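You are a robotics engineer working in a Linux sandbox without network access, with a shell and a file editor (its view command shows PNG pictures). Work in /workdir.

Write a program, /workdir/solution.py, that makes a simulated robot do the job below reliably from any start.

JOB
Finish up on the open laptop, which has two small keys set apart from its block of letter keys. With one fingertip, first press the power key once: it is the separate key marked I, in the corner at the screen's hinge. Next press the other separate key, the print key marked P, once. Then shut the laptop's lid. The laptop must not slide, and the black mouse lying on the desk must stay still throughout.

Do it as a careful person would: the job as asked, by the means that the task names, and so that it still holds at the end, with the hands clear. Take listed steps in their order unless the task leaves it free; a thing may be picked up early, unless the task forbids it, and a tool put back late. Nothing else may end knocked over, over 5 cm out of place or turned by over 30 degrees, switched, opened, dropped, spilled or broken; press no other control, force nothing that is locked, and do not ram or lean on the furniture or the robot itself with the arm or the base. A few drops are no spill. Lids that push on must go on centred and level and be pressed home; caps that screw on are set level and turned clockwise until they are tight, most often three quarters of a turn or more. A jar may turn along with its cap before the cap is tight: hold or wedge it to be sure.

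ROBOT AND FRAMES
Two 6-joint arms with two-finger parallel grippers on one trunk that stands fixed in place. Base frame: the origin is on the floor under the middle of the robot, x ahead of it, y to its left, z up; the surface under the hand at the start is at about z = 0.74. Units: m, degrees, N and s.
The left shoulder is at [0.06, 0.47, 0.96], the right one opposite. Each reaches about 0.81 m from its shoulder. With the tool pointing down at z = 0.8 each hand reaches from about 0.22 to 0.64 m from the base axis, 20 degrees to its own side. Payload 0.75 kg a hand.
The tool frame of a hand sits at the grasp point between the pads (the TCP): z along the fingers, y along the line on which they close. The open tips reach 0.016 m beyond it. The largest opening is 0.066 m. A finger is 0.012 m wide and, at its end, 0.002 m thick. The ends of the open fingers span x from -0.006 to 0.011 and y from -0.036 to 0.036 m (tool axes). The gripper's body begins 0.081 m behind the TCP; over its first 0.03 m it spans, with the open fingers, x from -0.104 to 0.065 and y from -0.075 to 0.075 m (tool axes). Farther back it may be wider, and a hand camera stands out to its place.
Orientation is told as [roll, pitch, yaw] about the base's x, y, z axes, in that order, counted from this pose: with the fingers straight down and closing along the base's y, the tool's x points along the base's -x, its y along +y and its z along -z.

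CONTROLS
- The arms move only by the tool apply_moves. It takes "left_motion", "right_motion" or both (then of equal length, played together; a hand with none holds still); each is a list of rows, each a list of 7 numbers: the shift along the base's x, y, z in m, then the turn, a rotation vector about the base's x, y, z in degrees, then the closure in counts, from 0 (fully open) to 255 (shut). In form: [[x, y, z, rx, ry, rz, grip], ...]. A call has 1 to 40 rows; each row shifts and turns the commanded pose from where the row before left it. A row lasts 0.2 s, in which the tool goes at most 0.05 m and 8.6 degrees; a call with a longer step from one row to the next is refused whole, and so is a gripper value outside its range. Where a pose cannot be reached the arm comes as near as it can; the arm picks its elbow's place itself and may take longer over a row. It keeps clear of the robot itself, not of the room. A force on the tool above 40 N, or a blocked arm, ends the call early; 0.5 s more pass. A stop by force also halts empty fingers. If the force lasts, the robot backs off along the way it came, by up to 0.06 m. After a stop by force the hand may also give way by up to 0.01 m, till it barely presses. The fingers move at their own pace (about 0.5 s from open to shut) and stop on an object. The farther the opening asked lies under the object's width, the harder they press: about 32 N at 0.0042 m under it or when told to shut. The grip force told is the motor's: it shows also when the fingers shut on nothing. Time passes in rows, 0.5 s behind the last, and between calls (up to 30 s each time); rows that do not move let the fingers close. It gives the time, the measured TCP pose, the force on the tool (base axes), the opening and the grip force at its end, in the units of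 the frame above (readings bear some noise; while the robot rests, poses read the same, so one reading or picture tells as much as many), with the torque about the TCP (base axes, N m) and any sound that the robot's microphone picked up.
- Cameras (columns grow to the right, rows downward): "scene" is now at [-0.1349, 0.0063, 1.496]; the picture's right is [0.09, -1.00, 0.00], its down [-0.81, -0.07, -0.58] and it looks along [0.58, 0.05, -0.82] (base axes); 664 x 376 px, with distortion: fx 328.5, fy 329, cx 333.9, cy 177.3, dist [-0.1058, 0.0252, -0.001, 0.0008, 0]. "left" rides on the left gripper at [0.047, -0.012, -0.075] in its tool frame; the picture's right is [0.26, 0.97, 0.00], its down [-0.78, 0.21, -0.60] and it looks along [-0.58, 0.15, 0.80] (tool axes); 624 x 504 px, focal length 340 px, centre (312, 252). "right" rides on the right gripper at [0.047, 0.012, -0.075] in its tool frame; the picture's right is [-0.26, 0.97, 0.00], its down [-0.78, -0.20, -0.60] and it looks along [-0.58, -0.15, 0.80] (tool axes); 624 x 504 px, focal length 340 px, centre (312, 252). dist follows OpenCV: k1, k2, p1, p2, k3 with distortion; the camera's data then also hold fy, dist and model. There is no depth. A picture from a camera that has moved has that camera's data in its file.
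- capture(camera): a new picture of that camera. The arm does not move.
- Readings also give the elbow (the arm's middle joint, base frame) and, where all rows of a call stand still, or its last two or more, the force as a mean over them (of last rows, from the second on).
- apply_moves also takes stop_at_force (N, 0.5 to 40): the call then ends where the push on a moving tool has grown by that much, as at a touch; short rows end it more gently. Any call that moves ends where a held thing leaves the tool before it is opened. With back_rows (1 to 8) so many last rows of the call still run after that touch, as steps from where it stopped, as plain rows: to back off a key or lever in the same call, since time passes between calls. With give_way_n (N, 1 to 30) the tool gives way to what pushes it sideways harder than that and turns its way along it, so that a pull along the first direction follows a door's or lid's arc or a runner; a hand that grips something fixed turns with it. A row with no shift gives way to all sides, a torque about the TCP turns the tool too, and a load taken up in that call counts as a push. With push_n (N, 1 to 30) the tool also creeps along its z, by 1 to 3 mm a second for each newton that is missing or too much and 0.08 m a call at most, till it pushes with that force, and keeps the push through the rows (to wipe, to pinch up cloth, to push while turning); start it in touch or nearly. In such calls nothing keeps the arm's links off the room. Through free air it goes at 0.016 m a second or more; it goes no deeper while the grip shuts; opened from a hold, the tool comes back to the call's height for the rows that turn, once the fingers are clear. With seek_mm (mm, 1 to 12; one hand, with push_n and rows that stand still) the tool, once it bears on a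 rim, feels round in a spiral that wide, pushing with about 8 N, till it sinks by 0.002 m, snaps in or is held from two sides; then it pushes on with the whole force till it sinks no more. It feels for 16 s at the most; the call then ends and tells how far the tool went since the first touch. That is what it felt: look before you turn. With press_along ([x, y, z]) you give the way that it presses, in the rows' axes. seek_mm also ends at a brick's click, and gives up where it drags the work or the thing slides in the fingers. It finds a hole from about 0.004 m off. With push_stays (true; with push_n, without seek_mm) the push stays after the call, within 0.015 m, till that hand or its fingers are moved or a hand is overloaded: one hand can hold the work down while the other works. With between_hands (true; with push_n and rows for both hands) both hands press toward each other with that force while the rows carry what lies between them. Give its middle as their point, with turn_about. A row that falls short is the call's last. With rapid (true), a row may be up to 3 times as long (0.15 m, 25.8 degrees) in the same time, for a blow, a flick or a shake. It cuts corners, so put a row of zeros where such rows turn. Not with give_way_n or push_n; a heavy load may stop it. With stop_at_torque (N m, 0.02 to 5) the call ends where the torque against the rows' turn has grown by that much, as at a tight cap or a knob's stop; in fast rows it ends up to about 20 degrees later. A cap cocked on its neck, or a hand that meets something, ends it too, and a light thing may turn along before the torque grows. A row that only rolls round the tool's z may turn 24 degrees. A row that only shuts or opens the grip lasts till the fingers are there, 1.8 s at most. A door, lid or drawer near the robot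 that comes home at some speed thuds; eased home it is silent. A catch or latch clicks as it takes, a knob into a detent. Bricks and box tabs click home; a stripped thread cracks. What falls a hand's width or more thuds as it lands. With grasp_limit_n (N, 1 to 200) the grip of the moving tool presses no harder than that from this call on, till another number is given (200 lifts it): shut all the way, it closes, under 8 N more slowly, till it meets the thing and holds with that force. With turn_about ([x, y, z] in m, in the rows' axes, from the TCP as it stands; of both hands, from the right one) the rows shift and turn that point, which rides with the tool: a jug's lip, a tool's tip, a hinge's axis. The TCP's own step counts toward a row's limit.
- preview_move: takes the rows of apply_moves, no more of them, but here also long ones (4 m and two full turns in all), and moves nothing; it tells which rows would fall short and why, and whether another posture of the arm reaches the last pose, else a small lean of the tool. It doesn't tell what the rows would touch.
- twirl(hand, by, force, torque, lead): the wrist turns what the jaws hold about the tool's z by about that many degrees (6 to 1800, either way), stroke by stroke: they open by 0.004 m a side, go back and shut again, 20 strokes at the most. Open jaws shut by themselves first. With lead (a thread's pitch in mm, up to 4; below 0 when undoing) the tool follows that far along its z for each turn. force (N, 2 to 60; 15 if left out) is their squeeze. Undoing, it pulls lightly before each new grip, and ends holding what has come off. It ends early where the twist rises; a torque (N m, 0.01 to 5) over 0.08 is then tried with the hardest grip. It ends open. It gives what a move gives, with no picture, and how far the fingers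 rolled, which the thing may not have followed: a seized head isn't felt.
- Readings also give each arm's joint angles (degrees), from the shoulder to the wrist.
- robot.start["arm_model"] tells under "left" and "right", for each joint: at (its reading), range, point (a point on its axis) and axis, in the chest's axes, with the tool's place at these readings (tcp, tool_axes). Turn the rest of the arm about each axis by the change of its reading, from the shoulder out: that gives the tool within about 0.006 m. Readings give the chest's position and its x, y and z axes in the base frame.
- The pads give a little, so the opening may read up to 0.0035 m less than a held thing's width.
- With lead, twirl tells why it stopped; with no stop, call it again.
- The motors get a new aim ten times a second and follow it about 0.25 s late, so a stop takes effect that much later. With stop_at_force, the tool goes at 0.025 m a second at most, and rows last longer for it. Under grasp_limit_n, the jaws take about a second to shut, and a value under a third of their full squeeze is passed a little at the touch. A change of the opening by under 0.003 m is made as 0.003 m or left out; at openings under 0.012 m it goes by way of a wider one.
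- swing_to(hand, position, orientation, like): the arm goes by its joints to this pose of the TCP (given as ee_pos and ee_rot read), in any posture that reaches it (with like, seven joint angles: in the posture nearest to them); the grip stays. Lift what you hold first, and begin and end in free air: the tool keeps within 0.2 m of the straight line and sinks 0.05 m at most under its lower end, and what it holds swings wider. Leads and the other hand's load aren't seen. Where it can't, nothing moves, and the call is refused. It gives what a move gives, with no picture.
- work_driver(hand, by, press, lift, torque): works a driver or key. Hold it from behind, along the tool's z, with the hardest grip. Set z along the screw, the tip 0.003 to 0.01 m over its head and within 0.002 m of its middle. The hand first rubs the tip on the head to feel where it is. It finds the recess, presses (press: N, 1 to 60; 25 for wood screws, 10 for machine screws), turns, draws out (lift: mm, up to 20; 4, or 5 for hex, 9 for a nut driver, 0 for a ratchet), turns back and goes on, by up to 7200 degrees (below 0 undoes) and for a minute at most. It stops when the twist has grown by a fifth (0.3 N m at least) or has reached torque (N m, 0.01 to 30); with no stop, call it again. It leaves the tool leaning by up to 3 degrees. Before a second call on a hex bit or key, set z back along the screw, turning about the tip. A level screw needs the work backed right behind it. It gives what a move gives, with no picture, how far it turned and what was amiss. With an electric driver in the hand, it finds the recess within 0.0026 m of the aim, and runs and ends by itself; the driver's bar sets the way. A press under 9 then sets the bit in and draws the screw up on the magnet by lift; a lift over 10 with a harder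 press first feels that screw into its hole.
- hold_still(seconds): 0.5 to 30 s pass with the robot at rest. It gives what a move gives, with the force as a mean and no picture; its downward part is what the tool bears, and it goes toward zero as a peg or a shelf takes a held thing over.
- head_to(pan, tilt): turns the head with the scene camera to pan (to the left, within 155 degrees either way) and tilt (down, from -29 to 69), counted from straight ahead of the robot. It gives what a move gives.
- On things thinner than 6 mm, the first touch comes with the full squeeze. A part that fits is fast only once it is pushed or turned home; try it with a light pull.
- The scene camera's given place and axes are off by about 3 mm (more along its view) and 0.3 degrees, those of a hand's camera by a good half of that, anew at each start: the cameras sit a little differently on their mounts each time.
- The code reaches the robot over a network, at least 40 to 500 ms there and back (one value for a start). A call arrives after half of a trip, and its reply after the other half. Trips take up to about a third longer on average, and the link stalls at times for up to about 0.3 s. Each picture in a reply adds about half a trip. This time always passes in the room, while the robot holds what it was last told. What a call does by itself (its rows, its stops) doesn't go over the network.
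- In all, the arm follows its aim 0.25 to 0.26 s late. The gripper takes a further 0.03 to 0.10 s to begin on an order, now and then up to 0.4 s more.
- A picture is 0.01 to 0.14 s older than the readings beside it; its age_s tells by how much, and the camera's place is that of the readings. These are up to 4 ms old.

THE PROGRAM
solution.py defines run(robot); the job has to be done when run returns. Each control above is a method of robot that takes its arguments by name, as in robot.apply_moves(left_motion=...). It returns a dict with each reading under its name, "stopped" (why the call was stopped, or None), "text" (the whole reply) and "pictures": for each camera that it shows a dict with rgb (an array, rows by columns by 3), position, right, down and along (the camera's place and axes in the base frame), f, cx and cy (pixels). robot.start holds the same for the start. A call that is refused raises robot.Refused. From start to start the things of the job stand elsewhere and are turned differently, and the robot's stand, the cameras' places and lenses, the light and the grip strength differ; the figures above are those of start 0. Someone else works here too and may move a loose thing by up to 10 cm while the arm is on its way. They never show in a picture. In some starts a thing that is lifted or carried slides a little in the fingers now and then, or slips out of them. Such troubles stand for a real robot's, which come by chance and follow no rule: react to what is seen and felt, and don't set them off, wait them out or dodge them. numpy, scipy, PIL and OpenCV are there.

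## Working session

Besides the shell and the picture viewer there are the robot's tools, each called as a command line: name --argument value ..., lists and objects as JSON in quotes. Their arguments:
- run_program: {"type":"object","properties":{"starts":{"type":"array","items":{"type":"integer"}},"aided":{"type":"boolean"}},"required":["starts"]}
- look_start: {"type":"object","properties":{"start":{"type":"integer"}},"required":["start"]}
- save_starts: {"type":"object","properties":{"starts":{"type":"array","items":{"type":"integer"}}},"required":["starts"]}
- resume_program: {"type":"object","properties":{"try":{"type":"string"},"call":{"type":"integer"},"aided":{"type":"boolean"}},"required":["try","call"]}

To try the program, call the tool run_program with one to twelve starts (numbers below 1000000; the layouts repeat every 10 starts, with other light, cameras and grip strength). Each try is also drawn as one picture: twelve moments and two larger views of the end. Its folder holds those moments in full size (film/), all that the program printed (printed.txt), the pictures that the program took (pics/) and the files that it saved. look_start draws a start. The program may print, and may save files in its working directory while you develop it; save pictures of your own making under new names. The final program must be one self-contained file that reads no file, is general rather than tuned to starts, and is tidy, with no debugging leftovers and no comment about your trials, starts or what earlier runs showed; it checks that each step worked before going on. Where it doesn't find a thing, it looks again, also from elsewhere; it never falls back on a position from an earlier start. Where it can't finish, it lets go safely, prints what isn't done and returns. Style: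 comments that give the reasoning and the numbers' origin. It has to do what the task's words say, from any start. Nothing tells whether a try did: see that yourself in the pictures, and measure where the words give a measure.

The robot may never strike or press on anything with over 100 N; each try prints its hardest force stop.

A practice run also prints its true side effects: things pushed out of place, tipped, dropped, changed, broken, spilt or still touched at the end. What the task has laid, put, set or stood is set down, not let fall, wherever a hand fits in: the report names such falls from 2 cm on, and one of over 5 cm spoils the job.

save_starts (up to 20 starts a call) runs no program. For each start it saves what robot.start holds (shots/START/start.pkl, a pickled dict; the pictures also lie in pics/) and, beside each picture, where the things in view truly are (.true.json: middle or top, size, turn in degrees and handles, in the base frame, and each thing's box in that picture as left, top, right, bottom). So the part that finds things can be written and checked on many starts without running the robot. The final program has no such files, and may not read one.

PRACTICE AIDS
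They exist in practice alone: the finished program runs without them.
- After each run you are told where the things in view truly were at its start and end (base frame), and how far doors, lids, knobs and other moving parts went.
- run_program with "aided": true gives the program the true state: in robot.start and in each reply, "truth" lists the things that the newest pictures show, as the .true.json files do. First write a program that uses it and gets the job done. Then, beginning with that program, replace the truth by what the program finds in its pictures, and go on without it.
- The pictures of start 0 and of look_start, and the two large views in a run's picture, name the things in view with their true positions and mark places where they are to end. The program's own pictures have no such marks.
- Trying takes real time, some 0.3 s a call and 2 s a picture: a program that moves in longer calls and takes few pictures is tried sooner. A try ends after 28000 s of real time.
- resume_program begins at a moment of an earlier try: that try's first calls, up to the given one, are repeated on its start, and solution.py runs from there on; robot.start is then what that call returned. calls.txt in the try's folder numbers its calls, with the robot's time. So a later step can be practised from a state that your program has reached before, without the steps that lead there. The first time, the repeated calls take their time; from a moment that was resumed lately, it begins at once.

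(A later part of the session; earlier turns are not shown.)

View /workdir/dev/m_scene.png

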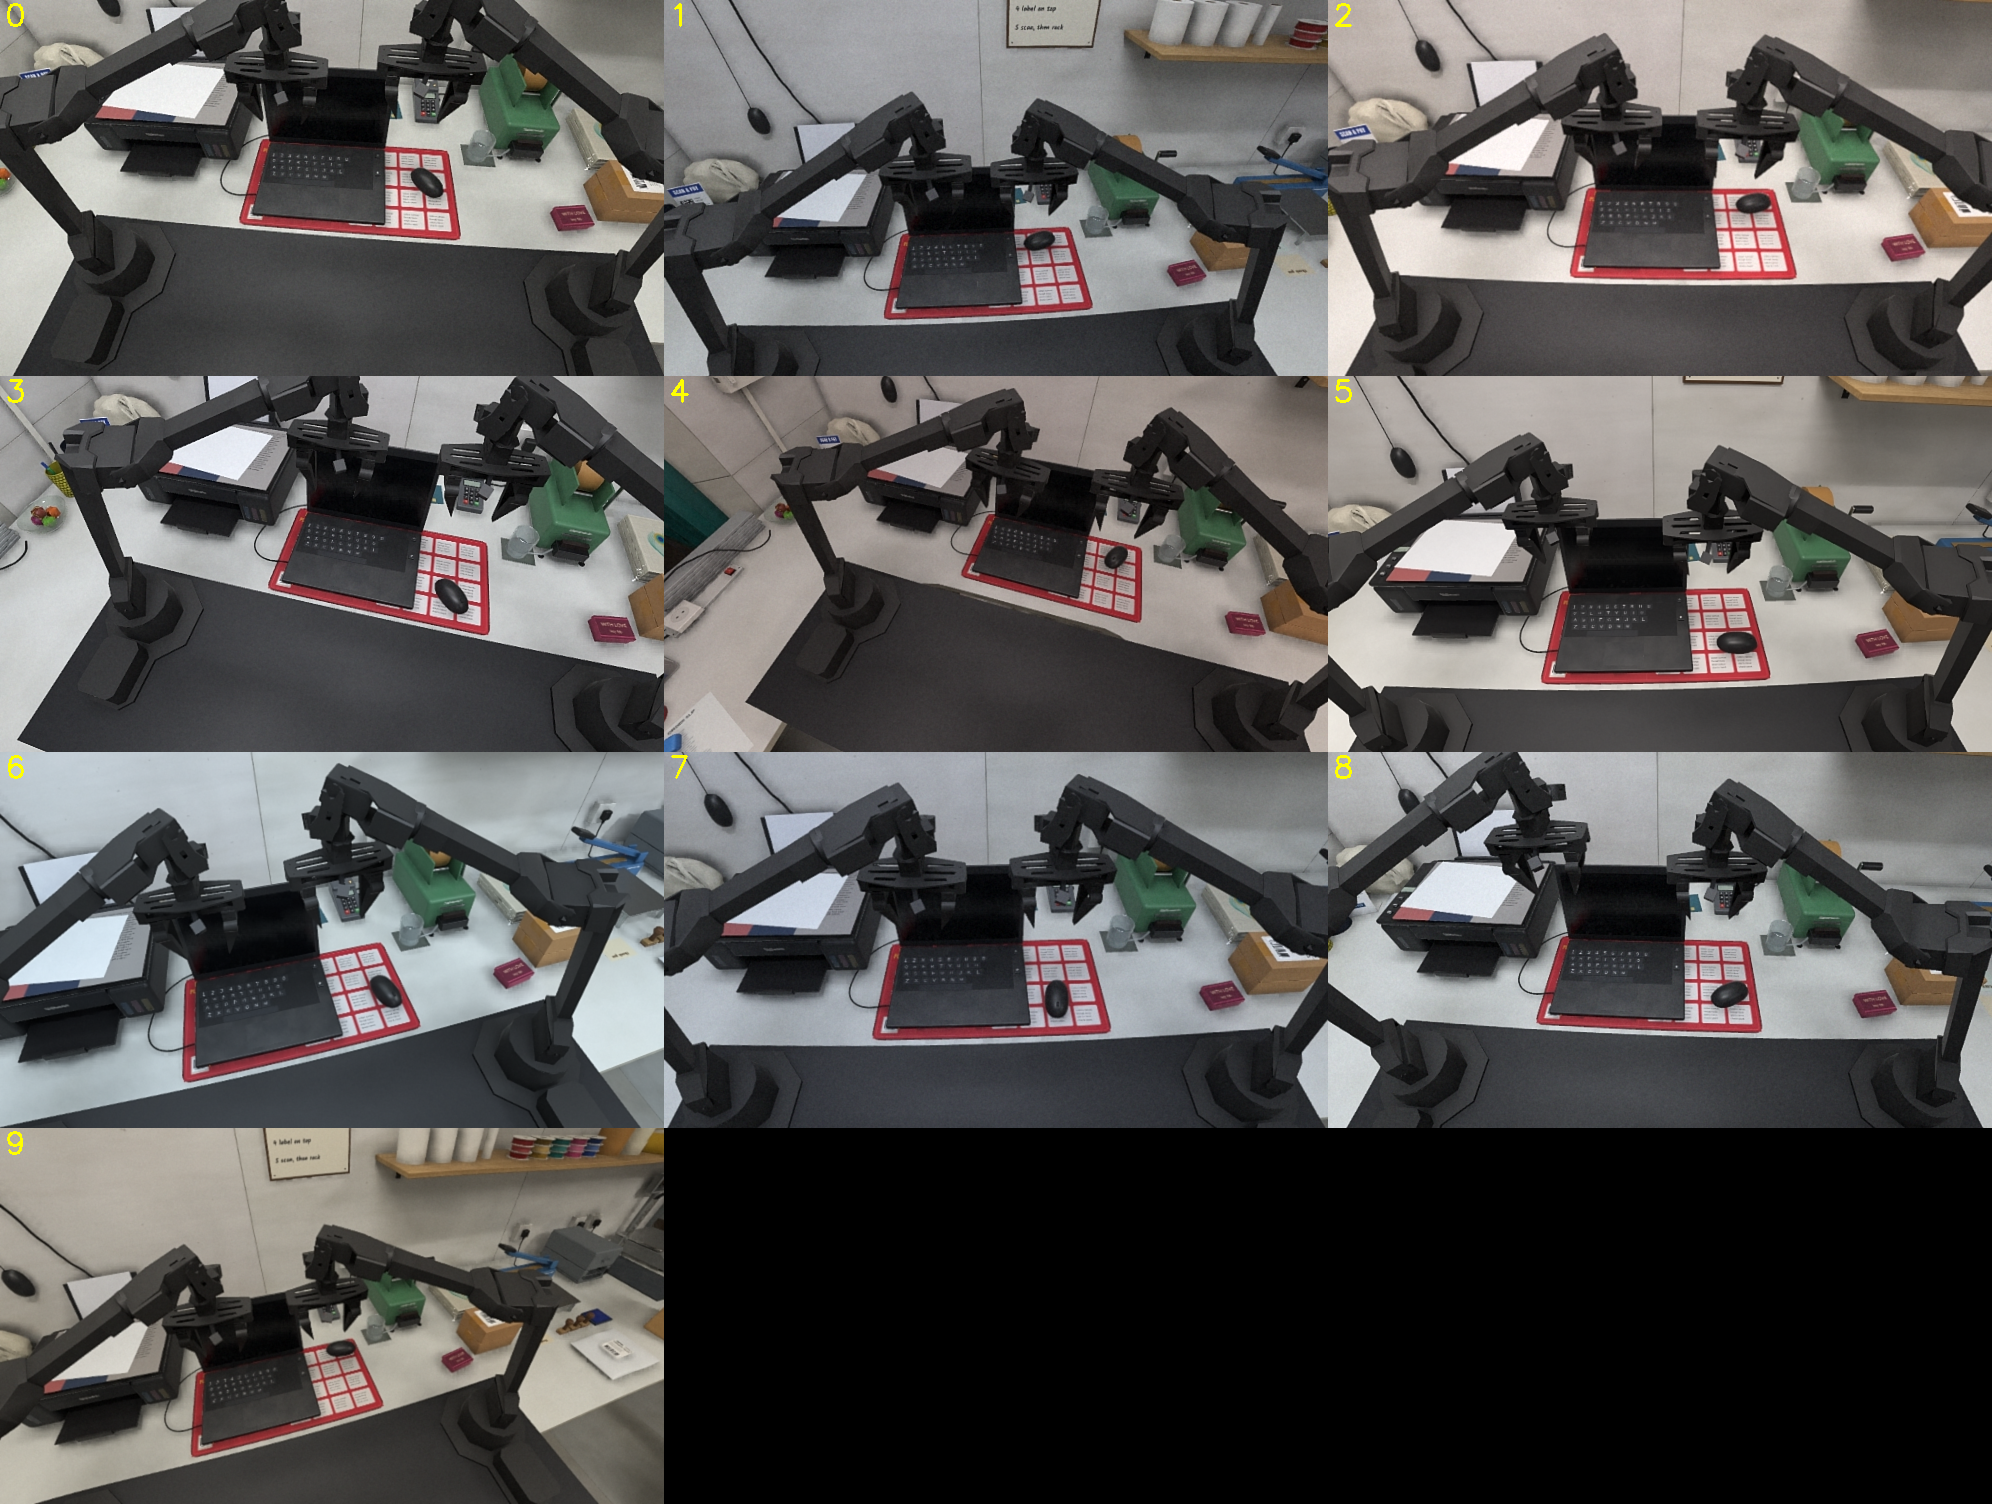

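View /workdir/dev/m_right.png

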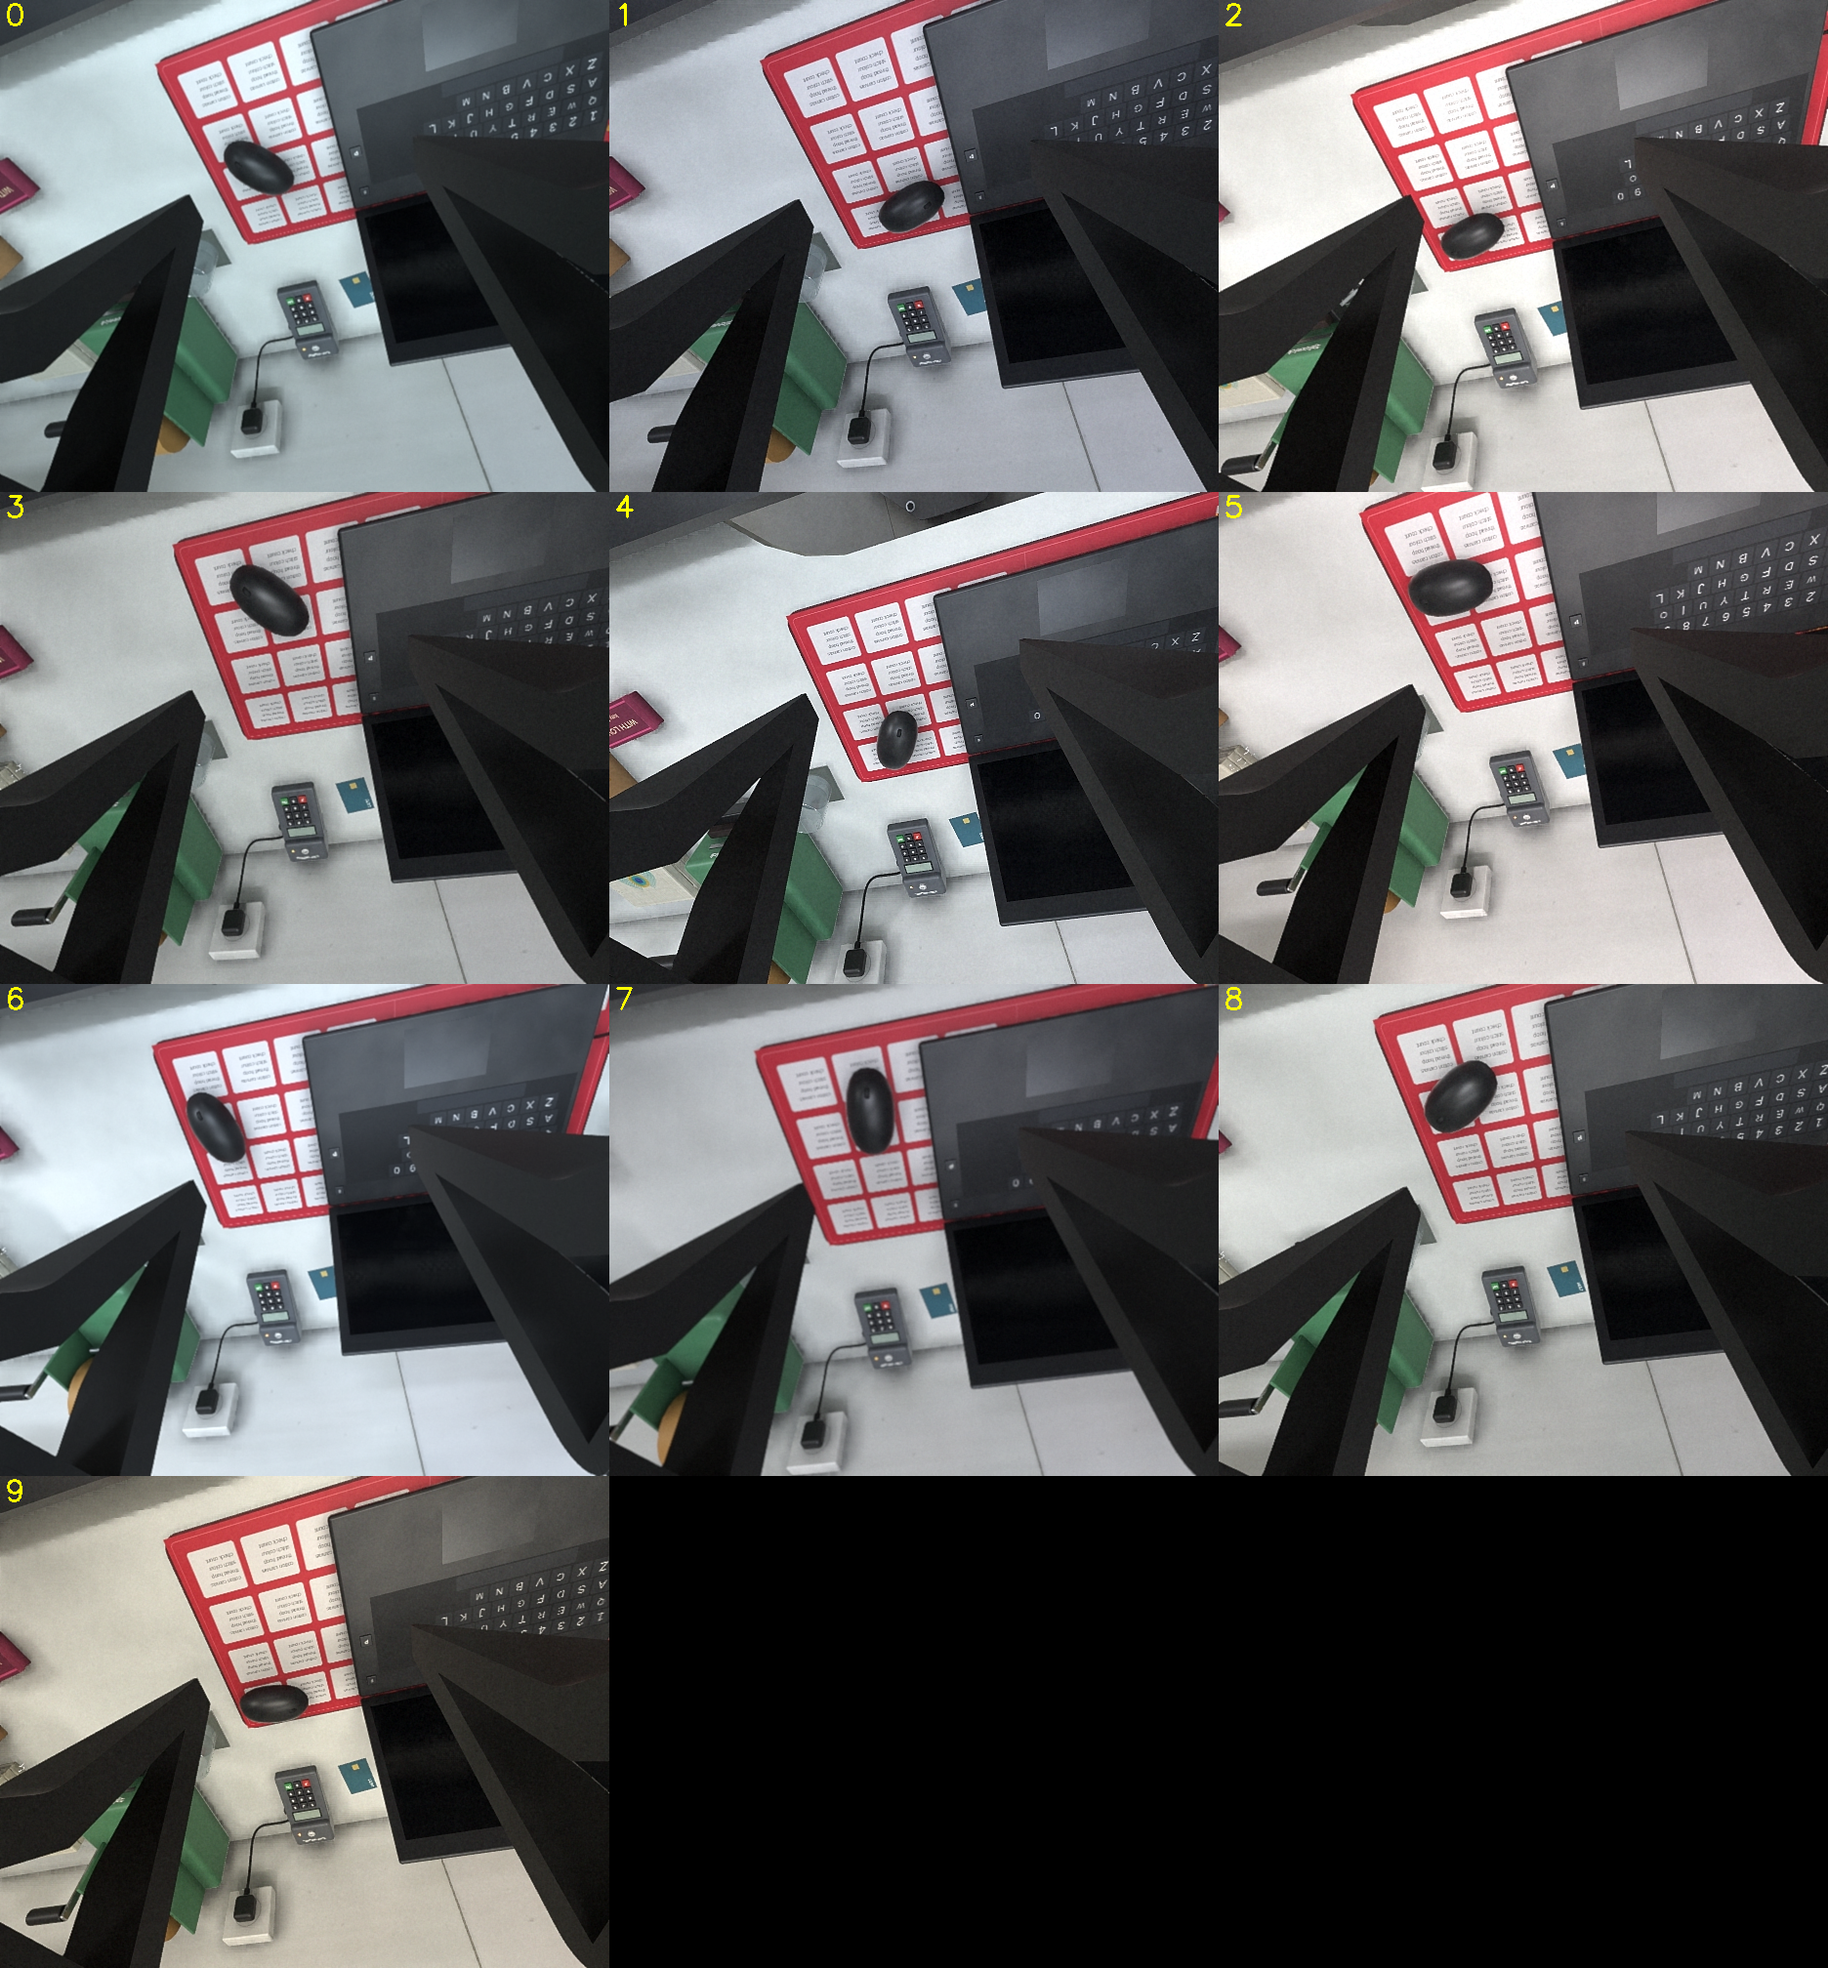

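```bash
cd /workdir; cat > dev/kin.py <<'E'
import pickle,numpy as np
from scipy.spatial.transform import Rotation as Ro
from scipy.optimize import least_squares
d=pickle.load(open('/workdir/shots/0/start.pkl','rb'))
R0=np.diag([-1.,1,-1])
def fk(side,q):
    m=d['arm_model'][side]
    R=np.eye(3);t=np.zeros(3);pts=[]
    for a,p,ax,qq in zip(m['at'],m['point'],m['axis'],q):
        p=np.array(p);ax=np.array(ax)
        pts.append(R@p+t+[0,0,.96])
        if np.linalg.norm(ax)<.1: continue
        r=Ro.from_rotvec(ax/np.linalg.norm(ax)*np.radians(qq-a)).as_matrix()
        t=R@(p-r@p)+t;R=R@r
    return R@np.array(m['tcp'])+t+[0,0,.96],R@np.array(m['tool_axes']).T,pts
def ik(side,p,R,q0=None):
    m=d['arm_model'][side]
    idx=[0,1,3,4,5,6]
    q0=np.array(m['at'] if q0 is None else q0,float)
    lo=np.array(m['range'])[idx,0];hi=np.array(m['range'])[idx,1]
    def f(x):
        q=q0.copy();q[idx]=x
        pp,RR,_=fk(side,q)
        return np.r_[(pp-p)*1000,Ro.from_matrix(RR@R.T).as_rotvec()*200]
    s=least_squares(f,np.clip(q0[idx],lo+1e-3,hi-1e-3),bounds=(lo,hi))
    q=q0.copy();q[idx]=s.x
    return q,np.linalg.norm(s.fun)
def rpy(r,p,y): return Ro.from_euler('xyz',[r,p,y],degrees=True).as_matrix()@R0
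if __name__=='__main__':
    np.set_printoptions(precision=3,suppress=True,linewidth=150)
    for key in ([.472,-.07,.762],[.522,-.07,.762],[.472,-.02,.762],[.41,-.12,.762]):
      for yaw in (0,90,135,160,180):
        for rx,ry in((12,-22),(-12,-22)):
            R=Ro.from_euler('xy',[rx,ry],degrees=True).as_matrix()@rpy(0,0,yaw)
            q,e=ik('right',np.array(key)-R@[0,0,.016],R,[45,0,0,90,0,60,45-yaw])
            print(key,yaw,rx,ry,q.round(0),round(e,1))
E
python3 dev/kin.py
python3 - <<'E'
import cv2
im=cv2.imread('/workdir/shots/5/pics/000_scene.png')
im2=cv2.imread('/workdir/shots/3/pics/000_scene.png')
import numpy as np
a=cv2.resize(im[50:220,160:460],None,fx=3.5,fy=3.5,interpolation=cv2.INTER_CUBIC)
b=cv2.resize(im2[0:170,270:570],None,fx=3.5,fy=3.5,interpolation=cv2.INTER_CUBIC)
o=np.vstack([a,b]); o=(255*(o/255.)**0.55).astype(np.uint8)
cv2.imwrite('/workdir/dev/t.png',o)
E
```

```text
[0.472, -0.07, 0.762] 0 12 -22 [ 47.  43.   0.  84. -15.  30.  56.] 0.0
[0.472, -0.07, 0.762] 0 -12 -22 [ 53.  56.   0.  58. -27.  65.  67.] 0.0
[0.472, -0.07, 0.762] 90 12 -22 [ 47.  43.   0.  84. -15.  30. -34.] 0.0
[0.472, -0.07, 0.762] 90 -12 -22 [ 53.  56.   0.  58. -27.  65. -23.] 0.0
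[0.472, -0.07, 0.762] 135 12 -22 [ 47.  43.   0.  84. -15.  30. -79.] 0.0
[0.472, -0.07, 0.762] 135 -12 -22 [ 53.  56.   0.  58. -27.  65. -68.] 0.0
[0.472, -0.07, 0.762] 160 12 -22 [  47.   43.    0.   84.  -15.   30. -104.] 0.0
[0.472, -0.07, 0.762] 160 -12 -22 [ 53.  56.   0.  58. -27.  65. -93.] 0.0
[0.472, -0.07, 0.762] 180 12 -22 [  47.   43.    0.   84.  -15.   30. -124.] 0.0
[0.472, -0.07, 0.762] 180 -12 -22 [  53.   56.    0.   58.  -27.   65. -113.] 0.0
[0.522, -0.07, 0.762] 0 12 -22 [ 43.  49.   0.  72. -10.  35.  47.] 0.0
[0.522, -0.07, 0.762] 0 -12 -22 [ 49.  65.   0.  40. -26.  72.  59.] 0.0
[0.522, -0.07, 0.762] 90 12 -22 [ 43.  49.   0.  72. -10.  35. -43.] 0.0
[0.522, -0.07, 0.762] 90 -12 -22 [ 49.  65.   0.  40. -26.  72. -31.] 0.0
[0.522, -0.07, 0.762] 135 12 -22 [ 43.  49.   0.  72. -10.  35. -88.] 0.0
[0.522, -0.07, 0.762] 135 -12 -22 [ 49.  65.   0.  40. -26.  72. -76.] 0.0
[0.522, -0.07, 0.762] 160 12 -22 [  43.   49.    0.   72.  -10.   35. -113.] 0.0
[0.522, -0.07, 0.762] 160 -12 -22 [  49.   65.    0.   40.  -26.   72. -101.] 0.0
[0.522, -0.07, 0.762] 180 12 -22 [  43.   49.    0.   72.  -10.   35. -133.] 0.0
[0.522, -0.07, 0.762] 180 -12 -22 [  49.   65.    0.   40.  -26.   72. -121.] 0.0
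[0.472, -0.02, 0.762] 0 12 -22 [ 51.  49.   0.  71. -15.  37.  58.] 0.0
[0.472, -0.02, 0.762] 0 -12 -22 [ 56.  69.   0.  31. -25.  79.  63.] 0.0
[0.472, -0.02, 0.762] 90 12 -22 [ 51.  49.   0.  71. -15.  37. -32.] 0.0
[0.472, -0.02, 0.762] 90 -12 -22 [ 56.  69.   0.  31. -25.  79. -27.] 0.0
[0.472, -0.02, 0.762] 135 12 -22 [ 51.  49.   0.  71. -15.  37. -77.] 0.0
[0.472, -0.02, 0.762] 135 -12 -22 [ 56.  69.   0.  31. -25.  79. -72.] 0.0
[0.472, -0.02, 0.762] 160 12 -22 [  51.   49.    0.   71.  -15.   37. -102.] 0.0
[0.472, -0.02, 0.762] 160 -12 -22 [ 56.  69.   0.  31. -25.  79. -97.] 0.0
[0.472, -0.02, 0.762] 180 12 -22 [  51.   49.    0.   71.  -15.   37. -122.] 0.0
[0.472, -0.02, 0.762] 180 -12 -22 [  56.   69.    0.   31.  -25.   79. -117.] 0.0
[0.41, -0.12, 0.762] 0 12 -22 [ 48.  32.   0. 107. -24.  19.  67.] 0.0
[0.41, -0.12, 0.762] 0 -12 -22 [ 56.  42.   0.  87. -31.  54.  77.] 0.0
[0.41, -0.12, 0.762] 90 12 -22 [ 48.  32.   0. 107. -24.  19. -23.] 0.0
[0.41, -0.12, 0.762] 90 -12 -22 [ 56.  42.   0.  87. -31.  54. -13.] 0.0
[0.41, -0.12, 0.762] 135 12 -22 [ 48.  32.   0. 107. -24.  19. -67.] 0.0
[0.41, -0.12, 0.762] 135 -12 -22 [ 56.  42.   0.  87. -31.  54. -58.] 0.0
[0.41, -0.12, 0.762] 160 12 -22 [ 48.  32.   0. 107. -24.  19. -92.] 0.0
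[0.41, -0.12, 0.762] 160 -12 -22 [ 56.  42.   0.  87. -31.  54. -83.] 0.0
[0.41, -0.12, 0.762] 180 12 -22 [  48.   32.    0.  107.  -24.   19. -112.] 0.0
[0.41, -0.12, 0.762] 180 -12 -22 [  56.   42.    0.   87.  -31.   54. -103.] 0.0
```

View /workdir/dev/t.png

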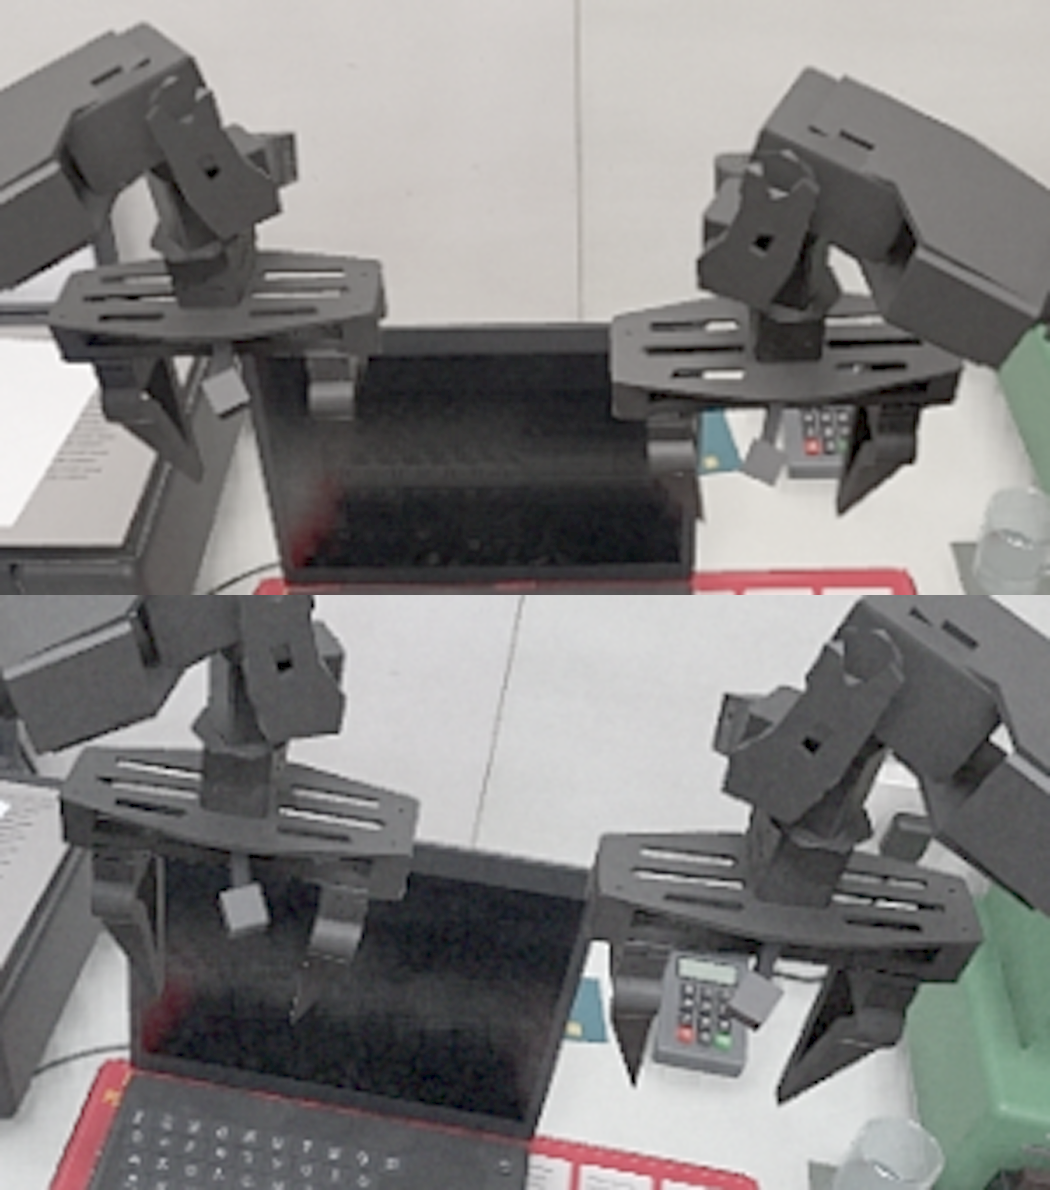

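```bash
cd /workdir; cat > dev/lib.py <<'E'
import numpy as np, pickle, cv2
from scipy.spatial.transform import Rotation as Ro
np.set_printoptions(precision=4,suppress=True,linewidth=170)
R0=np.diag([-1.,1,-1])
def rpy(r,p,y): return Ro.from_euler('xyz',[r,p,y],degrees=True).as_matrix()@R0
def tilt(rx,ry,yaw): return Ro.from_euler('xy',[rx,ry],degrees=True).as_matrix()@rpy(0,0,yaw)
class Arm:
    def __init__(s,robot,side):
        s.r=robot;s.side=side;s.last=robot.start
        s.p,s.R=s.pose();s.g=0;s.log=[]
    def pose(s):
        return np.array(s.last[s.side+'_ee_pos']),rpy(*s.last[s.side+'_ee_rot'])
    def rows(s,p,R,step=.03,turn=7,n=1):
        d=np.array(p)-s.p;rv=Ro.from_matrix(R@s.R.T).as_rotvec(degrees=True)
        n=max(n,int(np.ceil(max(np.linalg.norm(d)/step,np.linalg.norm(rv)/turn))))
        return [[*map(float,d/n),*map(float,rv/n),s.g]]*n
    def go(s,p,R=None,step=.03,turn=7,n=1,tag='',**k):
        R=s.R if R is None else R
        rows=s.rows(p,R,step,turn,n)
        while rows:
            s.last=s.r.apply_moves(**{s.side+'_motion':rows[:40]},**k);rows=rows[40:]
        s.p=np.array(p,float);s.R=R
        s.say(tag);return s.last
    def say(s,tag=''):
        p,R=s.pose()
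        print(tag,s.side,'t',s.last['time'],'cmd',s.p,'err mm',((p-s.p)*1e3).round(1),'rot err',Ro.from_matrix(R@s.R.T).as_rotvec(degrees=True).round(1),'F',s.last[s.side+'_wrist_force'],'w',s.last[s.side+'_gripper_width'],s.last['stopped'],list(s.last.get('pictures',{})))
LOG=[]
def keep(tag,rep):
    LOG.append((tag,rep));pickle.dump(LOG,open('log.pkl','wb'))
E
cat dev/lib.py > solution.py; cat >> solution.py <<'E'
def run(robot):
    R=Arm(robot,'right');L=Arm(robot,'left')
    T={t['name']:t for t in robot.start['truth']} if isinstance(robot.start['truth'],list) else robot.start['truth']
    print(type(robot.start['truth']),T.keys())
    key=np.array(T['laptop power key']['handles'][0])
    r=L.go([.27,.27,1.12],rpy(0,0,-90));print(r['text'])
    r=L.go([.27,.2,1.12],tilt(-50,0,-90));keep('left side',robot.capture(camera='left'))
    R.go([.28,-.12,1.05],rpy(0,0,90));keep('left side',robot.capture(camera='left'))
    R.go([.30,-.12,1.05],rpy(0,0,179));keep('left side',robot.capture(camera='left'))
    Rp=tilt(0,-22,180)
    R.go([.33,-.10,1.0],Rp);keep('far',robot.capture(camera='right'));keep('scene',robot.capture(camera='scene'))
    L.go([.25,.2,1.0],tilt(-15,-20,-90));
    R.go([.38,-.08,.9],Rp);keep('mid',robot.capture(camera='right'))
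    R.go(key+[-.04,0,.08],Rp);keep('near',robot.capture(camera='right'));keep('left side',robot.capture(camera='left'))
    R.go(key+[-.03,0,.05],Rp);keep('near',robot.capture(camera='right'));keep('left side',robot.capture(camera='left'))
    print(R.last['text'])
    for d in ([.002,0,0],[.002,0,0],[.002,0,0],[-.002,0,0],[-.002,0,0],[-.002,0,0],[0,.002,0],[0,.002,0],[0,.002,0],[0,-.002,0],[0,-.002,0],[0,-.002,0],[0,0,.002],[0,0,.002],[0,0,.002],[0,0,.002],[0,0,.002],[0,0,-.002],[0,0,-.002],[0,0,-.002]):
        R.go(R.p+d)
    R.g=150;R.go(R.p,n=4);keep('g150',robot.capture(camera='right'))
    R.g=255;R.go(R.p,n=4);keep('g255',robot.capture(camera='right'));keep('left side',robot.capture(camera='left'))
    keep('scene',robot.capture(camera='scene'))
E
```

```text
(no output)
```

run_program --starts '[0]' --aided true

```text
start 0: the program ran to its end; ended at 47 s after 45 calls; force stops 0; side effects: none; picture: runs/002_start0/film.png
truly, at the start (base frame, m): laptop power key middle [0.472, -0.07, 0.759], slid to -0.0 (shut 0.0, open 0.003); laptop print key middle [0.41, -0.07, 0.759], slid to -0.0 (shut 0.0, open 0.003); laptop lid middle [0.524, 0.08, 0.88], turned to 100.2 degrees (shut 0.0, open 105.0); mouse middle [0.397, -0.207, 0.76], turned 130.0 degrees; laptop middle [0.38, 0.08, 0.751], turned -90.0 degrees; desk mat middle [0.38, 0.0, 0.741], turned -90.0 degrees; laptop cord middle [0.513, 0.225, 0.745]
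truly, at the end (base frame, m): laptop power key middle [0.472, -0.07, 0.759], slid to -0.0 (shut 0.0, open 0.003); laptop print key middle [0.41, -0.07, 0.759], slid to -0.0 (shut 0.0, open 0.003); laptop lid middle [0.524, 0.08, 0.88], turned to 100.2 degrees (shut 0.0, open 105.0); mouse middle [0.397, -0.207, 0.76], turned 130.0 degrees; desk mat middle [0.38, 0.0, 0.741], turned -90.0 degrees; laptop middle [0.38, 0.08, 0.751], turned -90.0 degrees; bank card middle [0.69, -0.12, 0.74], turned 8.0 degrees; brush water cup middle [0.515, -0.365, 0.781], turned 0.0 degrees; laptop cord middle [0.513, 0.225, 0.745]; card reader middle [0.72, -0.236, 0.767], turned -90.0 degrees; card reader cord middle [0.78, -0.336, 0.786]
truly, parts that move: laptop power key slides from 0 (shut) to 3 (open) mm: -0 at the start, -0 to -0 on the way, -0 at the end; laptop print key slides from 0 (shut) to 3 (open) mm: -0 at the start, -0 to -0 on the way, -0 at the end; laptop lid turns from 0 (shut) to 105 (open) degrees: 100.2 at the start, 100.2 to 100.2 on the way, 100.2 at the end; card reader cancel key slides from 0 (shut) to 3 (open) mm: -0 at the start, -0 to -0 on the way, -0 at the end; card reader zero key slides from 0 (shut) to 3 (open) mm: -0 at the start, -0 to -0 on the way, -0 at the end; card reader enter key slides from 0 (shut) to 3 (open) mm: -0 at the start, -0 to -0 on the way, -0 at the end; card reader seven key slides from 0 (shut) to 3 (open) mm: -0 at the start, -0 to -0 on the way, -0 at the end; card reader eight key slides from 0 (shut) to 3 (open) mm: -0 at the start, -0 to -0 on the way, -0 at the end
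7   0.812] err mm [-5.9 -4.1  1.4] rot err [-1.7  1.1 -0.4] F [-11.8, -14.0, 2.4] w 0.0659 None []
 right t 27.0 cmd [ 0.446 -0.07   0.812] err mm [-3.7 -4.   1.3] rot err [-1.6  1.1 -0.3] F [-0.9, -2.9, 2.0] w 0.0659 None []
 right t 28.0 cmd [ 0.444 -0.07   0.812] err mm [-2.6 -3.2  1.3] rot err [-1.6  1.1 -0.5] F [3.0, 0.9, 2.7] w 0.0659 None []
 right t 28.9 cmd [ 0.442 -0.07   0.812] err mm [-2.9 -4.4 -1. ] rot err [-1.9  1.4 -0.6] F [5.5, 5.9, 0.4] w 0.0659 None []
 right t 29.9 cmd [ 0.442 -0.068  0.812] err mm [-3.2 -6.3 -1.2] rot err [-1.9  1.4 -0.5] F [-1.2, -2.6, 0.9] w 0.0659 None []
 right t 30.8 cmd [ 0.442 -0.066  0.812] err mm [-4.4 -5.7  0.4] rot err [-1.8  1.3 -0.4] F [-10.5, -14.1, 2.3] w 0.0659 None []
 right t 31.7 cmd [ 0.442 -0.064  0.812] err mm [-4.8 -5.7  1.6] rot err [-1.7  1.2 -0.5] F [-11.3, -15.5, 2.4] w 0.0659 None []
 right t 32.6 cmd [ 0.442 -0.066  0.812] err mm [-4.8 -3.6  1.7] rot err [-1.7  1.2 -0.5] F [-3.4, -5.3, 3.1] w 0.0659 None []
 right t 33.6 cmd [ 0.442 -0.068  0.812] err mm [-5.  -1.9  1.2] rot err [-1.7  1.2 -0.5] F [3.8, 5.4, 3.3] w 0.0659 None []
 right t 34.5 cmd [ 0.442 -0.07   0.812] err mm [-5.4 -3.1 -1.6] rot err [-2.1  1.5 -0.6] F [5.8, 8.5, 1.4] w 0.0659 None []
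 right t 35.4 cmd [ 0.442 -0.07   0.814] err mm [-5.4 -3.3 -3.8] rot err [-2.1  1.5 -0.5] F [3.4, 4.3, -0.2] w 0.0659 None []
 right t 36.4 cmd [ 0.442 -0.07   0.816] err mm [-5.3 -3.5 -5.8] rot err [-2.1  1.5 -0.4] F [2.5, 4.6, -1.5] w 0.0659 None []
 right t 37.3 cmd [ 0.442 -0.07   0.818] err mm [-5.9 -4.4 -7.8] rot err [-2.3  1.7 -0.4] F [0.8, 1.1, -1.8] w 0.0659 None []
 right t 38.2 cmd [ 0.442 -0.07   0.82 ] err mm [-6.1 -4.7 -9.8] rot err [-2.4  1.7 -0.4] F [3.5, 4.6, -3.9] w 0.0659 None []
 right t 39.2 cmd [ 0.442 -0.07   0.822] err mm [ -6.   -5.  -11.9] rot err [-2.5  1.8 -0.5] F [6.6, 9.0, -4.2] w 0.0659 None []
 right t 40.1 cmd [ 0.442 -0.07   0.82 ] err mm [-6.1 -5.1 -9.8] rot err [-2.5  1.8 -0.5] F [3.1, 5.4, -2.6] w 0.0659 None []
 right t 41.0 cmd [ 0.442 -0.07   0.818] err mm [-5.9 -5.3 -7.8] rot err [-2.5  1.8 -0.5] F [4.5, 8.7, -1.1] w 0.0659 None []
 right t 42.0 cmd [ 0.442 -0.07   0.816] err mm [-5.8 -5.4 -5.8] rot err [-2.5  1.8 -0.5] F [0.5, 2.3, 0.4] w 0.0659 None []
 right t 43.7 cmd [ 0.442 -0.07   0.816] err mm [-6.  -5.4 -5.9] rot err [-2.3  2.  -0.5] F [-2.3, -0.9, -0.7] w 0.027 None []
 right t 45.8 cmd [ 0.442 -0.07   0.816] err mm [-5.2 -5.6 -5.4] rot err [-2.4  1.8 -0.5] F [-1.5, -3.4, -0.4] w 0.0 None []
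```

```bash
cd /workdir; ls runs/002_start0 runs/002_start0/pics; head -60 runs/002_start0/printed.txt | cut -c1-200; cat > dev/sheet.py <<'E'
import pickle,sys,cv2,numpy as np
def sheet(ims,cols=3,gamma=.6,out='/workdir/dev/t.png',scale=1):
    H=max(i.shape[0] for i in ims);W=max(i.shape[1] for i in ims)
    o=np.zeros((H*((len(ims)+cols-1)//cols),W*cols,3),np.uint8)
    for k,i in enumerate(ims):
        i=(255*(i/255.)**gamma).astype(np.uint8)[...,::-1].copy()
        cv2.putText(i,str(k),(5,22),0,.8,(0,255,255),2)
        o[k//cols*H:k//cols*H+i.shape[0],k%cols*W:k%cols*W+i.shape[1]]=i
    if scale!=1:o=cv2.resize(o,None,fx=scale,fy=scale,interpolation=cv2.INTER_AREA)
    cv2.imwrite(out,o)
if __name__=='__main__':
    L=pickle.load(open(sys.argv[1]+'/log.pkl','rb'))
    idx=[int(a) for a in sys.argv[2].split(',')] if len(sys.argv)>2 else range(len(L))
    sheet([list(L[i][1]['pictures'].values())[0]['rgb'] for i in idx],scale=float(sys.argv[3]) if len(sys.argv)>3 else 1)
E
python3 dev/sheet.py runs/002_start0 0,1,2,3,4,5,6,7,8,9,10,11
```

```text
runs/002_start0:
calls.txt
film
film.png
log.pkl
pics
printed.txt
solution.py

runs/002_start0/pics:
000_left.json
000_left.png
000_right.json
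000_right.png
000_scene.json
000_scene.png
004_left.json
004_left.png
006_left.json
006_left.png
009_left.json
009_left.png
011_right.json
011_right.png
012_scene.json
012_scene.png
015_right.json
015_right.png
018_right.json
018_right.png
019_left.json
019_left.png
021_right.json
021_right.png
022_left.json
022_left.png
048_right.json
048_right.png
050_right.json
050_right.png
051_left.json
051_left.png
052_scene.json
052_scene.png
<class 'list'> dict_keys(['laptop power key', 'laptop print key', 'laptop lid', 'mouse', 'laptop', 'desk mat', 'laptop cord'])
 left t 3.3 cmd [0.27 0.27 1.12] err mm [ 2.1 -2.9 -1. ] rot err [0.3 1.9 0. ] F [8.7, -9.6, 7.0] w 0.0659 None []
time: 3.3
left_ee_pos: [0.2721, 0.2671, 1.119]
left_ee_rot: [-1.9, 0.3, -90.0]
left_wrist_force: [8.7, -9.6, 7.0]
left_moment: [-0.16, -0.32, 0.06]
left_gripper_width: 0.0659
left_finger_force: 0.0
left_joint angles: [43.0, -10.5, 0.0, 90.3, 1.1, 101.8, -46.8]
left_elbow: [0.063, 0.4669, 1.266]
right_ee_pos: [0.2723, -0.1, 1.1259]
right_ee_rot: [-0.5, 0.4, 0.0]
right_wrist_force: [0.2, 1.1, 0.0]
right_moment: [0.08, -0.1, -0.05]
right_gripper_width: 0.0659
right_finger_force: 0.1
right_joint angles: [60.1, 16.9, 0.0, 54.4, 0.1, 109.3, 60.1]
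right_elbow: [0.1321, -0.3448, 1.2301]
left joints allow a turn about the tool's z of: [120.0, -220.0]
chest position: [0.0001, 0.0001, 0.96]
chest axes: [[1.0, 0.0, 0.0], [0.0, 1.0, 0.0], [0.0, 0.0, 1.0]]
head pan, tilt: [5.0, 54.7]
 left t 5.6 cmd [0.27 0.2  1.12] err mm [ 0.9 -0.4 -0.7] rot err [ 0.9  1.8 -1. ] F [9.6, -6.7, 6.0] w 0.0659 None []
 right t 9.3 cmd [ 0.28 -0.12  1.05] err mm [ 0.1  2.2 -7. ] rot err [-1.4  2.3 -0.3] F [10.2, 16.9, 5.6] w 0.0659 None []
 right t 12.9 cmd [ 0.3  -0.12  1.05] err mm [-3.8 -1.5  3.6] rot err [-1.5  0.9  0. ] F [-9.1, -12.9, -7.5] w 0.0659 None []
 right t 14.8 cmd [ 0.33 -0.1   1.  ] err mm [-1.5 -3.6  3.2] rot err [-1.9  1.9 -0.6] F [3.7, 6.0, 5.0] w 0.0659 None []
 left t 17.5 cmd [0.25 0.2  1.  ] err mm [-3.1  2.3  8.1] rot err [-0.9  1.4 -0.5] F [0.8, 0.2, 5.9] w 0.0659 None []
 right t 19.0 cmd [ 0.38 -0.08  0.9 ] err mm [-7.9 -5.8  5.5] rot err [-2.1  1.4 -0.4] F [-8.4, -13.6, 1.1] w 0.0659 None []
 right t 20.7 cmd [ 0.432 -0.07   0.842] err mm [-6.7 -4.4  1.1] rot err [-2.   1.5 -0.7] F [-10.3, -11.5, 1.7] w 0.0659 None []
 right t 22.6 cmd [ 0.442 -0.07   0.812] err mm [-6.2 -6.6  0.9] rot err [-2.1  1.5 -0.4] F [-9.6, -12.0, 4.0] w 0.0659 None []
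time: 22.6
left_ee_pos: [0.2466, 0.2023, 1.0051]
left_ee_rot: [19.6, -14.3, -95.5]
left_wrist_force: [0.6, 3.1, 1.5]
left_moment: [-0.19, -0.06, -0.03]
left_gripper_width: 0.0659
left_finger_force: 0.0
left_joint angles: [59.9, -19.1, 0.0, 123.6, -9.9, 53.0, -28.8]
left_elbow: [0.0392, 0.506, 1.2631]
right_ee_pos: [0.4358, -0.0766, 0.8129]
right_ee_rot: [2.2, 20.5, -179.6]
right_wrist_force: [-9.6, -12.0, 4.0]
right_moment: [-0.32, 0.24, -0.16]
right_gripper_width: 0.0659
right_finger_force: 0.2
right_joint angles: [52.6, 41.2, 0.0, 78.2, -22.5, 51.7, -114.7]
right_elbow: [0.2071, -0.2771, 1.147]
right joints allow a turn about the tool's z of: [290.0, -60.0]
chest position: [0.0001, 0.0001, 0.96]
chest axes: [[1.0, 0.0, 0.0], [0.0, 1.0, 0.0], [0.0, 0.0, 1.0]]
head pan, tilt: [5.0, 54.7]
 right t 24.2 cmd [ 0.444 -0.07   0.812] err mm [-5.6 -6.3  0.5] rot err [-1.9  1.3 -0.5] F [-10.6, -13.0, 3.9] w 0.0659 None []
 right t 25.1 cmd [ 0.446 -0.07   0.812] err mm [-5.8 -5.2  1.5] rot err [-1.7  1.2 -0.4] F [-11.8, -14.7, 2.5] w 0.0659 None []
 right t 26.1 cmd [ 0.448 -0.07   0.812] err mm [-5.9 -4.1  1.4] rot err [-1.7  1.1 -0.4] F [-11.8, -14.0, 2.4] w 0.0659 None []
 right t 27.0 cmd [ 0.446 -0.07   0.812] err mm [-3.7 -4.   1.3] rot err [-1.6  1.1 -0.3] F [-0.9, -2.9, 2.0] w 0.0659 None []
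 right t 28.0 cmd [ 0.444 -0.07   0.812] err mm [-2.6 -3.2  1.3] rot err [-1.6  1.1 -0.5] F [3.0, 0.9, 2.7] w 0.0659 None []
 right t 28.9 cmd [ 0.442 -0.07   0.812] err mm [-2.9 -4.4 -1. ] rot err [-1.9  1.4 -0.6] F [5.5, 5.9, 0.4] w 0.0659 None []
 right t 29.9 cmd [ 0.442 -0.068  0.812] err mm [-3.2 -6.3 -1.2] rot err [-1.9  1.4 -0.5] F [-1.2, -2.6, 0.9] w 0.0659 None []
 right t 30.8 cmd [ 0.442 -0.066  0.812] err mm [-4.4 -5.7  0.4] rot err [-1.8  1.3 -0.4] F [-10.5, -14.1, 2.3] w 0.0659 None []
```

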